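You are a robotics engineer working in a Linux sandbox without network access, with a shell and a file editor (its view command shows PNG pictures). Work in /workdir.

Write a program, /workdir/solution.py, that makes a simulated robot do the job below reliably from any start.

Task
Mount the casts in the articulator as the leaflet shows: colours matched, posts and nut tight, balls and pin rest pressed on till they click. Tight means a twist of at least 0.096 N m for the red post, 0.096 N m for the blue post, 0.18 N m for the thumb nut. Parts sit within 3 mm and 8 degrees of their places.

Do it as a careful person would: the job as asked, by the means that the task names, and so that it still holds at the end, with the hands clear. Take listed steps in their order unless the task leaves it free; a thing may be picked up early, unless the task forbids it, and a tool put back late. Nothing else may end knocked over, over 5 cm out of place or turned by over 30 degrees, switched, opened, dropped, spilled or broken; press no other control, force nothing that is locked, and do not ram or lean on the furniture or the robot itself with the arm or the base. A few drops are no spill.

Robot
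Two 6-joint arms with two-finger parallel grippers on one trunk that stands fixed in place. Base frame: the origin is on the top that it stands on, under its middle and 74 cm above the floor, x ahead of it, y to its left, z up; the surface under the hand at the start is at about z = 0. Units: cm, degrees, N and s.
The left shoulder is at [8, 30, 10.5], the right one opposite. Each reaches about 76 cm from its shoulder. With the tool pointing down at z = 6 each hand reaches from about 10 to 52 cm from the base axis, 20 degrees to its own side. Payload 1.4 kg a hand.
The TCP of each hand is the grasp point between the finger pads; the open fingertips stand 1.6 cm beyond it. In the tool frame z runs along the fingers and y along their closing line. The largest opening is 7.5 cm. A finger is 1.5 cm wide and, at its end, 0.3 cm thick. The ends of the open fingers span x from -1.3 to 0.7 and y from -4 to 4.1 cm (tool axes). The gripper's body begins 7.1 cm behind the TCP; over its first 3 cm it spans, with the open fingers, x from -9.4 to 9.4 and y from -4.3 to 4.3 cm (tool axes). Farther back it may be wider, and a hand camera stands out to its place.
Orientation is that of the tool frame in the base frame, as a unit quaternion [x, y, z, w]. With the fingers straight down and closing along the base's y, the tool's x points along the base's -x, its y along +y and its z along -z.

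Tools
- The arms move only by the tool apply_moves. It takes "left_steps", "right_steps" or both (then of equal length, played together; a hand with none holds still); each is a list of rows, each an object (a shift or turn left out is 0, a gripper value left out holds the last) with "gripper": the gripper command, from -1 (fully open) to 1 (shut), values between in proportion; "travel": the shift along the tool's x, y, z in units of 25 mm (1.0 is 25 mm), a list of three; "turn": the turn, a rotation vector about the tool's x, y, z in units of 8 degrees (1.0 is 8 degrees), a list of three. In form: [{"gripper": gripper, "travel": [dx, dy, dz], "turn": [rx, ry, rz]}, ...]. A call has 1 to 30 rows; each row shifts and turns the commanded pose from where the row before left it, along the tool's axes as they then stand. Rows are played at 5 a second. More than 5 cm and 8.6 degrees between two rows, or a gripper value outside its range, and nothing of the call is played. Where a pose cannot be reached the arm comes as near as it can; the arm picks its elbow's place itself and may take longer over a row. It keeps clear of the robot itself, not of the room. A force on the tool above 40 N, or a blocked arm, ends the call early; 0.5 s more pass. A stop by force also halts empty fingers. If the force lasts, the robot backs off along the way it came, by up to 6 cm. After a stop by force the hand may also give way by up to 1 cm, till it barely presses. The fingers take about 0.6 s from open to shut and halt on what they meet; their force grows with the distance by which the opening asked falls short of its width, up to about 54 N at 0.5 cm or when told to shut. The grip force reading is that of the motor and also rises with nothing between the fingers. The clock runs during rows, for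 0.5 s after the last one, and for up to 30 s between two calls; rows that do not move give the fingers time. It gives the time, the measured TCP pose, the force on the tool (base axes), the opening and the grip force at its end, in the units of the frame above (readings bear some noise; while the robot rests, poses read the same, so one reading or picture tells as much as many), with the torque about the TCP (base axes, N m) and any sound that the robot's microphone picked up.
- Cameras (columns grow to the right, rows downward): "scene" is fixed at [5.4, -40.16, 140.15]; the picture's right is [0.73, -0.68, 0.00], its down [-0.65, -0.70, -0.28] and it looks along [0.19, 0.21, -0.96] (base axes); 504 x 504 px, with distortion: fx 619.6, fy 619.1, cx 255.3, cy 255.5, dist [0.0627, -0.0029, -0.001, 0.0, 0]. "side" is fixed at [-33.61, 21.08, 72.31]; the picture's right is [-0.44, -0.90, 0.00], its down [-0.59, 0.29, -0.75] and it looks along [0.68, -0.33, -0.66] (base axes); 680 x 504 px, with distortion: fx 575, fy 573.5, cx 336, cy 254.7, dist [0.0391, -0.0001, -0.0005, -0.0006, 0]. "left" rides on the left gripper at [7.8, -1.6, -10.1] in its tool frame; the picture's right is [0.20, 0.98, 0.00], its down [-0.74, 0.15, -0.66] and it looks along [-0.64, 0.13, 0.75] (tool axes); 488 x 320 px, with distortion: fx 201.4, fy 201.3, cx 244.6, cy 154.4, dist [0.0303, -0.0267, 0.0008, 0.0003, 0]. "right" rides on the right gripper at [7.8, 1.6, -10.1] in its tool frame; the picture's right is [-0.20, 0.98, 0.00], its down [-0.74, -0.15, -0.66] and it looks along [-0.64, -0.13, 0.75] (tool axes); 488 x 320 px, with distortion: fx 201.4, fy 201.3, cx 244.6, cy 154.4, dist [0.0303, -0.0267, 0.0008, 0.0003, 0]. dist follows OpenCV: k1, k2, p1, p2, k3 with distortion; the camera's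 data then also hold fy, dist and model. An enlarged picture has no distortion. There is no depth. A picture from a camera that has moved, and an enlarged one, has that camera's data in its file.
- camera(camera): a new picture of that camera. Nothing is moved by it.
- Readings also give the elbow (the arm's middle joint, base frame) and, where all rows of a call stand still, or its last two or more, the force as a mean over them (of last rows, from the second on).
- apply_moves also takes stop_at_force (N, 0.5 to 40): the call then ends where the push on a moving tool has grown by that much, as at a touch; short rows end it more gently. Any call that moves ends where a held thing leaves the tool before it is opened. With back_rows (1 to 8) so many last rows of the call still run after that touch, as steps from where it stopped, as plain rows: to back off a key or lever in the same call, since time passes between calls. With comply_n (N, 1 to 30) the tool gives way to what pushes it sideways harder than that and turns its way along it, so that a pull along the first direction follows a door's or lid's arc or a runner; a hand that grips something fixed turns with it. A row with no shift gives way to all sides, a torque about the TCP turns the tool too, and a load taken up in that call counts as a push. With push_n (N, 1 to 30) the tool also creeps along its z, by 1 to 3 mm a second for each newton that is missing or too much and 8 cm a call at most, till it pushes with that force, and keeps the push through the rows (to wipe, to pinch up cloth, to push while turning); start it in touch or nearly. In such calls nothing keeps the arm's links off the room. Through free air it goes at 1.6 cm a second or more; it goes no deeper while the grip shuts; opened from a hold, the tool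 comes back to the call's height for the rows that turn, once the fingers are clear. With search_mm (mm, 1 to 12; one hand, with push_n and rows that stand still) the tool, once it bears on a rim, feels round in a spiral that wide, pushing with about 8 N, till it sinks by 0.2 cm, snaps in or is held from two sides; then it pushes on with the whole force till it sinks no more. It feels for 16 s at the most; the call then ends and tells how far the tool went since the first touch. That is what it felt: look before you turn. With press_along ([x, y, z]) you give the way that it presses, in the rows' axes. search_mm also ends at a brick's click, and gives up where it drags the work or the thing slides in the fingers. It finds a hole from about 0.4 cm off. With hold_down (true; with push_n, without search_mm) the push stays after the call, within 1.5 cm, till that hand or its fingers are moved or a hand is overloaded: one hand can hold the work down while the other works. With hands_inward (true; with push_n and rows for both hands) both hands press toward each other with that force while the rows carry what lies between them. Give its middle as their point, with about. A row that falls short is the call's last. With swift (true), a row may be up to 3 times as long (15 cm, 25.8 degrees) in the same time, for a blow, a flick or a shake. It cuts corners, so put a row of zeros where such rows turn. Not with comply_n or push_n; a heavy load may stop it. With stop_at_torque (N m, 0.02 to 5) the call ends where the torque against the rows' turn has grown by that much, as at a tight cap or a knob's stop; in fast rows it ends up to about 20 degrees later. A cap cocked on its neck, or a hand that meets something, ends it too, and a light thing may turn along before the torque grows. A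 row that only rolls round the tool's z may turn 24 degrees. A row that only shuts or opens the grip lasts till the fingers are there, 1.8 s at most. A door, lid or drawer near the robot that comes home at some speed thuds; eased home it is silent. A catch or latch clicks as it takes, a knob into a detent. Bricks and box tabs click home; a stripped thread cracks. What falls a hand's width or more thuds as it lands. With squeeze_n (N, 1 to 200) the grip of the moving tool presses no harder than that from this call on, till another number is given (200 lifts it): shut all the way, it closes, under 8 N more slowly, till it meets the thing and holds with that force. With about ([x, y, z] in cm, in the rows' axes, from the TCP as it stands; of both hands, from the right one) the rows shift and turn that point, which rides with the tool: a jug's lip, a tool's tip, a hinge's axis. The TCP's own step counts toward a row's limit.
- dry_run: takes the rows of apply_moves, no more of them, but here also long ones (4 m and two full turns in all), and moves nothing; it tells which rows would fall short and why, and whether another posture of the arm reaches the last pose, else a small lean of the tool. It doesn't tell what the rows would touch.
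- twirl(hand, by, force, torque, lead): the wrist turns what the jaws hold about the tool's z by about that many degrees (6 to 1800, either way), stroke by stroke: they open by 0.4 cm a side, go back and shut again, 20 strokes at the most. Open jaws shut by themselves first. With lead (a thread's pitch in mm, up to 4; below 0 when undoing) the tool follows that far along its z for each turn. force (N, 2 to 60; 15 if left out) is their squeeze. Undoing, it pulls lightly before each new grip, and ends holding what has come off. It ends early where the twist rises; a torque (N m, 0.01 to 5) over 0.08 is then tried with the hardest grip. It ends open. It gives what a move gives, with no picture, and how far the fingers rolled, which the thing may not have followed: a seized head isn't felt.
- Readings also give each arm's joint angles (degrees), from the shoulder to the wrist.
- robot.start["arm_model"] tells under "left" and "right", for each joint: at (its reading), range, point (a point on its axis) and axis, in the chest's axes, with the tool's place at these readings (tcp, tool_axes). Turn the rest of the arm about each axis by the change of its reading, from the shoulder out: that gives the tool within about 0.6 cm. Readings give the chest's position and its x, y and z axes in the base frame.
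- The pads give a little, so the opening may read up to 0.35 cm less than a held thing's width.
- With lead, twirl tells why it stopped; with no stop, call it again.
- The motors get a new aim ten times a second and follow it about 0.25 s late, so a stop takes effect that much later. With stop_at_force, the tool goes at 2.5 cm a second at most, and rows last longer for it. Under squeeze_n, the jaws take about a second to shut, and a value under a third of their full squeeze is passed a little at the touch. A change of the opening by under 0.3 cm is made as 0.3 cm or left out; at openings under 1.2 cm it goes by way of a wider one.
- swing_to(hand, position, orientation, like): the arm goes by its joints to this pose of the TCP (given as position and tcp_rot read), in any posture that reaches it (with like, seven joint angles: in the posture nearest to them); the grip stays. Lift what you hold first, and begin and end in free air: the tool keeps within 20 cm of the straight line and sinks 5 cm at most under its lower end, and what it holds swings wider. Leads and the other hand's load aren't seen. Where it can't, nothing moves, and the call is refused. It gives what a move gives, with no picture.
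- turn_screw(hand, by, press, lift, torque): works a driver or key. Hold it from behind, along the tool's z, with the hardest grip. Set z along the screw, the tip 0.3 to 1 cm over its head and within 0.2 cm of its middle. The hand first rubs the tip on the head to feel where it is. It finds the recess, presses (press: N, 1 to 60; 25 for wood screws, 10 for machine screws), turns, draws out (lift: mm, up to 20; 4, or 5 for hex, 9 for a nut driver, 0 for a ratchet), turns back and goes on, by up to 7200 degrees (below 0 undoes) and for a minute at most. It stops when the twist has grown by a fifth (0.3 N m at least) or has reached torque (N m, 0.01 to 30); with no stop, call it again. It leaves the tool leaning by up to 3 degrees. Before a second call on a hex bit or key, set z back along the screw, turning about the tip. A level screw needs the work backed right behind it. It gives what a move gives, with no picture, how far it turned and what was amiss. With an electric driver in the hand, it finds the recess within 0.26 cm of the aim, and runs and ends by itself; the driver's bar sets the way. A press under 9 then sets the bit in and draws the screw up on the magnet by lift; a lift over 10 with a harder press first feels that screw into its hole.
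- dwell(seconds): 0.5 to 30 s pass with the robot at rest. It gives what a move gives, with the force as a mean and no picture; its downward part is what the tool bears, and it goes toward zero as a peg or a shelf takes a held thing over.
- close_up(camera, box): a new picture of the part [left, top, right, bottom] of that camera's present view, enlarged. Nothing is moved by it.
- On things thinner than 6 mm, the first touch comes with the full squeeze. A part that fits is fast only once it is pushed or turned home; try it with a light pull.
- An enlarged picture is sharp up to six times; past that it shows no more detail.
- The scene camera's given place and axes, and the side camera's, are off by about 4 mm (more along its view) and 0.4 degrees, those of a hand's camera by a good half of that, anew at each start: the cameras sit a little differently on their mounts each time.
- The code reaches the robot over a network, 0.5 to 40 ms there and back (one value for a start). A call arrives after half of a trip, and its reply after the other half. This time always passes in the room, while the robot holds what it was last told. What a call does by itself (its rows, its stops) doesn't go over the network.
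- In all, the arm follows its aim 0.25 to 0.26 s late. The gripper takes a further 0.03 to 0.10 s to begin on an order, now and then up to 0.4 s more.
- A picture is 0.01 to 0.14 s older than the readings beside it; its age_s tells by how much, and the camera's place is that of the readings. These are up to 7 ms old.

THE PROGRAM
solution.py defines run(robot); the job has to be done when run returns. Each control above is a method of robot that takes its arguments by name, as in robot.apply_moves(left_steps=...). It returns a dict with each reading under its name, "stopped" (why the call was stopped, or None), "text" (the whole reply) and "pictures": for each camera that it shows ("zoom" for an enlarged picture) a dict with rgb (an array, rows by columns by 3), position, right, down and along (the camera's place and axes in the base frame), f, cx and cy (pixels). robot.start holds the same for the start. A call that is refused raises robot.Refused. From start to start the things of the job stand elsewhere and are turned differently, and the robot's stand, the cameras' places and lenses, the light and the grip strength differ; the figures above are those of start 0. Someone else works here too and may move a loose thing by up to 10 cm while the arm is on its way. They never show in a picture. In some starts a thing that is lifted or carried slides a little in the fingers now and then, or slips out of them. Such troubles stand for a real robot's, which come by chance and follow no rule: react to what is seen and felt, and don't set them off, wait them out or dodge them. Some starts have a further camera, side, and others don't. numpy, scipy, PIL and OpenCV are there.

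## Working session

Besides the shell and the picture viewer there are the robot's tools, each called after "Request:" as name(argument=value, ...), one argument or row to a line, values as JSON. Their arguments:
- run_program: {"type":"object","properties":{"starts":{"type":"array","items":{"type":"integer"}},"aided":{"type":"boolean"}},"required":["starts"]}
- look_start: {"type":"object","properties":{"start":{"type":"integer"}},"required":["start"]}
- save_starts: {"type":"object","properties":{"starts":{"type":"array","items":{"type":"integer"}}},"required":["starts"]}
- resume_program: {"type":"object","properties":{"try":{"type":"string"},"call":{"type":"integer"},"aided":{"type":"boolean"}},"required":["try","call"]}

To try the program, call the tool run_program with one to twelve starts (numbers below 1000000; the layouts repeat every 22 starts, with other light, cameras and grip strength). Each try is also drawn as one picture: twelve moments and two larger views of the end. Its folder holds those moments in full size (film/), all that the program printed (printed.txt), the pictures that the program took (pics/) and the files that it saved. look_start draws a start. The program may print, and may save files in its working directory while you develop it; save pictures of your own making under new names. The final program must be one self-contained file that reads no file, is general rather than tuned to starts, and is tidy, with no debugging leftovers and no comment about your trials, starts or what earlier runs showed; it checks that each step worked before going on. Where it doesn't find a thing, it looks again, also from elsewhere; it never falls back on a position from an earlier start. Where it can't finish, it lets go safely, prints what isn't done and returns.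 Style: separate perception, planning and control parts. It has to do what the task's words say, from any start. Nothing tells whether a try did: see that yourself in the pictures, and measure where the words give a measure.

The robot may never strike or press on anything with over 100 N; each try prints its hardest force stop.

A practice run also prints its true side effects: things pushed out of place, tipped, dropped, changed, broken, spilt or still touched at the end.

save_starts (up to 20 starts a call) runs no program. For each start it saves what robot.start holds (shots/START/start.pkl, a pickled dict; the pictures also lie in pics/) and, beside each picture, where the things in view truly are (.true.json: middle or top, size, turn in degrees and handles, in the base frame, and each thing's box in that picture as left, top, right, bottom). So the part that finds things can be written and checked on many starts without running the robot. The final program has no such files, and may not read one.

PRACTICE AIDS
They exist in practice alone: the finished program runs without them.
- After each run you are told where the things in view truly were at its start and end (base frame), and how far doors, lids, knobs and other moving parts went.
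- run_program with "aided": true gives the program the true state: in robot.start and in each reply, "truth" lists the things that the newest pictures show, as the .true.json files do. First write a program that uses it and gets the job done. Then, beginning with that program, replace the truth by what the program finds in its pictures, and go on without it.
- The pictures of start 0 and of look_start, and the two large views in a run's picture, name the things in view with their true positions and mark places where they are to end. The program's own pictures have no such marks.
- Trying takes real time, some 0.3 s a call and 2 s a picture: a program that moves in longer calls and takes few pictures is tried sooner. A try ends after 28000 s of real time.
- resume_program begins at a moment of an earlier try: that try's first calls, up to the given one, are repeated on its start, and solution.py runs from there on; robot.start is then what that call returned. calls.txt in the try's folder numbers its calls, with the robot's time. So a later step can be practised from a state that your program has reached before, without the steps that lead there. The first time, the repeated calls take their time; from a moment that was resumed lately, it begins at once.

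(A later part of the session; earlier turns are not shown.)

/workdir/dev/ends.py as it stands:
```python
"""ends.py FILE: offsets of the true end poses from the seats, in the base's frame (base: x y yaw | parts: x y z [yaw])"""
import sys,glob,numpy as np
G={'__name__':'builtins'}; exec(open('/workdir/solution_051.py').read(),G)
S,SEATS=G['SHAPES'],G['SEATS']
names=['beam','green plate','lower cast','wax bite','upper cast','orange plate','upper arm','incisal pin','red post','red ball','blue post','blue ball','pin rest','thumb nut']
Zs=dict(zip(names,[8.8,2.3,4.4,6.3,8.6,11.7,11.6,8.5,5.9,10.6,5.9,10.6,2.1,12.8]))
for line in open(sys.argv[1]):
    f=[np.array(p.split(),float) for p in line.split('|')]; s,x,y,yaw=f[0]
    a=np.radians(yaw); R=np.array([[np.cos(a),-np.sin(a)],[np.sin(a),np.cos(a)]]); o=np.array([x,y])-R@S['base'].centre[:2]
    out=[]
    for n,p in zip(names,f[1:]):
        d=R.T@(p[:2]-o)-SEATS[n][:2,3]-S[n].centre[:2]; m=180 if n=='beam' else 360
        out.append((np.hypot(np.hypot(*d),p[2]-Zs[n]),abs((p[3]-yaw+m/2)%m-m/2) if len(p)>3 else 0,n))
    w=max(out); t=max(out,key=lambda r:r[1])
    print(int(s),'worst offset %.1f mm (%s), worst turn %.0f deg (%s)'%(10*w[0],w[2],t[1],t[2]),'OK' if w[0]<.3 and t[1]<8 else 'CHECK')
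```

```bash
cd /workdir && cat runs/067_*/printed.txt; cat > ends/067.txt <<'E'
286 28.4 -14.0 133|23.6 -18.4 8.8 -47|27.9 -14.5 2.3 133|27.9 -14.5 4.4 133|27.6 -14.8 6.3 134|27.9 -14.6 8.6 135|27.9 -14.5 11.7 135|28.2 -14.2 11.6 132|32.9 -9.9 8.5|27.3 -22.5 5.9|27.3 -22.5 10.6|19.9 -14.4 5.9|19.9 -14.4 10.6|32.9 -9.9 2.1|27.9 -14.5 12.8
287 32.7 -0.8 95|26.2 -1.4 8.8 -84|32.0 -0.9 2.3 94|32.0 -0.9 4.4 94|31.5 -0.9 6.3 95|32.0 -0.8 8.6 97|32.0 -0.8 11.7 97|32.4 -0.8 11.6 94|38.7 -0.3 8.5|26.7 -6.9 5.9|26.7 -6.9 10.6|25.7 4.1 5.9|25.7 4.1 10.6|38.8 -0.2 2.1|32.0 -0.8 12.8
289 38.9 11.2 -13|40.4 17.5 8.8 167|39.1 11.9 2.3 -15|39.0 11.9 4.4 -16|39.1 12.3 6.3 -15|39.1 11.9 8.6 -14|39.1 11.9 11.7 -14|38.9 11.5 11.6 -14|37.4 5.2 8.5|35.0 18.8 5.9|35.0 18.8 10.6|45.7 16.2 5.9|45.7 16.2 10.6|37.5 5.2 2.1|39.1 11.9 12.8
290 26.9 25.1 176|26.4 18.6 8.8 176|26.9 24.4 2.3 175|26.9 24.4 4.4 175|26.8 23.9 6.3 174|26.9 24.4 8.6 174|26.9 24.4 11.7 174|26.9 24.8 11.6 175|27.5 31.1 8.5|31.9 18.2 5.9|31.9 18.2 10.6|20.9 19.0 5.9|20.9 19.0 10.6|27.3 31.2 2.1|26.9 24.4 12.8
291 23.9 13.1 -170|25.1 6.7 8.8 -170|24.1 12.4 2.3 -171|24.1 12.4 4.4 -173|24.1 12.0 6.3 -172|24.0 12.4 8.6 -169|24.0 12.4 11.7 -169|24.0 12.8 11.6 -171|22.9 19.2 8.5|30.5 7.7 5.9|30.5 7.7 10.6|19.7 5.8 5.9|19.7 5.8 10.6|22.8 19.1 2.1|24.0 12.4 12.8
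292 34.2 21.6 -140|38.4 16.7 8.8 40|34.7 21.2 2.3 -141|34.7 21.2 4.4 -143|35.0 20.8 6.3 -143|34.6 21.2 8.6 -140|34.6 21.2 11.7 -140|34.4 21.5 11.6 -140|30.3 26.3 8.5|42.6 20.3 5.9|42.6 20.3 10.6|34.2 13.2 5.9|34.2 13.2 10.6|30.2 26.3 2.1|34.6 21.2 12.8
293 30.9 -11.0 40|26.8 -6.0 8.8 -140|30.5 -10.5 2.3 38|30.5 -10.5 4.4 36|30.2 -10.2 6.3 37|30.5 -10.6 8.6 38|30.6 -10.6 11.7 38|30.8 -10.8 11.6 39|34.8 -15.8 8.5|22.5 -9.5 5.9|22.5 -9.5 10.6|31.0 -2.5 5.9|31.0 -2.5 10.6|34.8 -15.7 2.1|30.6 -10.6 12.8
302 19.6 -3.1 102|13.3 -4.4 8.8 -78|18.9 -3.3 2.3 101|18.9 -3.3 4.4 99|18.5 -3.4 6.3 99|19.0 -3.4 8.6 98|19.0 -3.4 11.7 97|19.3 -3.3 11.6 101|25.7 -1.9 8.5|14.4 -9.8 5.9|14.4 -9.8 10.6|12.1 1.0 5.9|12.1 1.0 10.6|25.6 -1.9 2.1|19.0 -3.4 12.8
304 23.6 -23.0 123|18.2 -26.5 8.8 123|23.0 -23.4 2.3 123|23.1 -23.4 4.4 123|22.8 -23.7 6.3 123|23.1 -23.5 8.6 124|23.2 -23.5 11.7 125|23.4 -23.2 11.6 123|28.8 -19.7 8.5|21.2 -31.2 5.9|21.2 -31.2 10.6|15.2 -22.0 5.9|15.2 -22.0 10.6|28.7 -19.6 2.1|23.2 -23.5 12.8
308 28.3 -14.0 133|23.6 -18.4 8.8 -47|27.9 -14.5 2.3 131|27.9 -14.5 4.4 130|27.6 -14.8 6.3 130|27.9 -14.6 8.6 130|27.9 -14.6 11.7 131|28.2 -14.3 11.6 132|33.0 -9.9 8.5|27.3 -22.4 5.9|27.3 -22.4 10.6|19.9 -14.4 5.9|19.9 -14.4 10.6|32.9 -9.9 2.1|27.9 -14.6 12.8
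311 38.9 11.3 -13|40.3 17.5 8.8 167|39.0 11.9 2.3 -14|39.0 11.9 4.4 -16|39.1 12.4 6.3 -15|39.0 12.0 8.6 -14|39.0 12.0 11.7 -14|38.9 11.6 11.6 -13|37.5 5.3 8.5|34.9 18.8 5.9|34.9 18.8 10.6|45.7 16.3 5.9|45.7 16.3 10.6|37.5 5.3 2.1|39.0 12.0 12.8
E
echo "(302 blue post row is assumed from the ball on it)"; python3 dev/ends.py ends/067.txt; python3 - <<'E'
import cv2,numpy as np,glob
ims=[]
for d in sorted(glob.glob('/workdir/runs/06[67]_start*')):
    fs=sorted(glob.glob(d+'/film/*.png'))
    if len(fs)<2: continue
    pair=[cv2.resize(cv2.imread(f),(190,190),interpolation=cv2.INTER_AREA) for f in (fs[0],fs[-1])]
    im=np.hstack(pair); cv2.putText(im,d[-3:],(3,16),0,.55,(255,0,255),2); ims.append(im)
while len(ims)%4: ims.append(np.zeros_like(ims[0]))
cv2.imwrite('/workdir/pics/m1.png',np.vstack([np.hstack(ims[k:k+4]) for k in range(0,len(ims),4)]))
E
```

```text
(302 blue post row is assumed from the ball on it)
286 worst offset 1.6 mm (upper cast), worst turn 2 deg (upper cast) OK
287 worst offset 2.0 mm (wax bite), worst turn 2 deg (upper cast) OK
289 worst offset 1.2 mm (wax bite), worst turn 3 deg (lower cast) OK
290 worst offset 2.2 mm (incisal pin), worst turn 2 deg (wax bite) OK
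291 worst offset 1.1 mm (wax bite), worst turn 3 deg (lower cast) OK
292 worst offset 1.6 mm (wax bite), worst turn 3 deg (lower cast) OK
293 worst offset 1.5 mm (orange plate), worst turn 4 deg (lower cast) OK
302 worst offset 1.7 mm (upper cast), worst turn 5 deg (orange plate) OK
304 worst offset 2.1 mm (orange plate), worst turn 2 deg (orange plate) OK
308 worst offset 2.2 mm (incisal pin), worst turn 3 deg (lower cast) OK
311 worst offset 1.2 mm (wax bite), worst turn 3 deg (lower cast) OK
```

View /workdir/pics/m1.png

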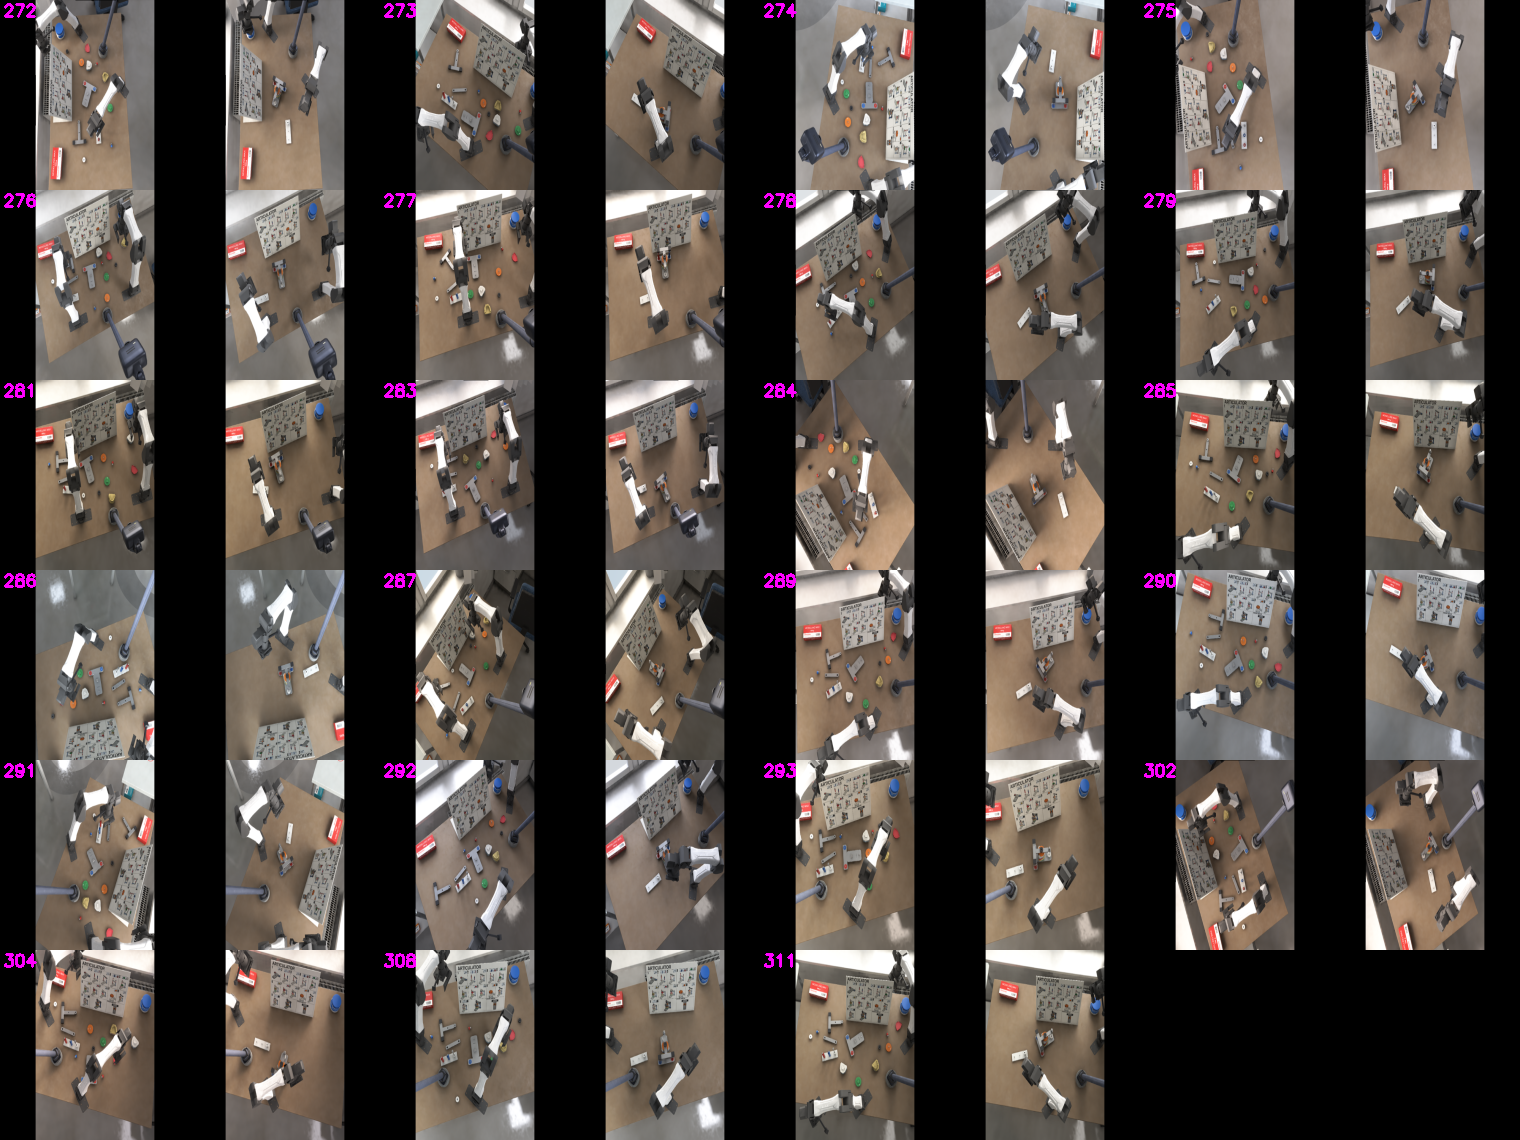

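```bash
cd /workdir; cmp solution.py solution_066.py && cmp solution.py runs/067_start311/solution.py && echo "identical to the tested file"; grep -n "open(\|pickle\|imwrite\|imread\|truth\|print(\|TODO\|debug\|trial\|start [0-9]\|time.sleep" solution.py; head -32 solution.py; grep -n "^# [A-Z]" solution.py; python3 -m py_compile solution.py && echo compiles
```

```text
identical to the tested file
3367:        print(f"Stopped: {trouble}. Not done: {', '.join(step.name for step in STEPS if step.name not in job.done)}.")
"""Mount the casts in the dental articulator.

The file has five parts: geometry, shapes of the parts, perception, planning and control; the
job at its end puts them together. Lengths are in cm, angles in radians unless a name says
otherwise, and a pose is a 4 x 4 matrix.
"""
import collections
import contextlib
import functools
import itertools
import re
from dataclasses import dataclass, replace

import cv2
import numpy as np
from scipy.linalg import block_diag
from scipy.spatial import ConvexHull
from scipy.spatial.transform import Rotation

# ======================================================================================
# Geometry
# ======================================================================================

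DEG, TURN = np.pi / 180, 2 * np.pi
X, Y, Z = np.eye(3)


def norm(v):
    return np.linalg.norm(v, axis=-1)


def unit(v):
21:# Geometry
124:# Shapes of the parts
442:# Perception: one joint belief about the arms' errors and the places of things
659:# Perception: fitting shapes to pictures
876:# Perception: looking at known things
1050:# Perception: finding things on the table
1053:# Logarithms of red over green, of blue over green and of brightness, each against the table's: means, deviations.
1555:# Planning: the arms' kinematics and room
1829:# Planning: grips and moves
2332:# Planning: the leaflet's steps
2381:# Control: moving one arm
2588:# Control: taking, placing, screwing and pressing
3221:# The job
compiles
```

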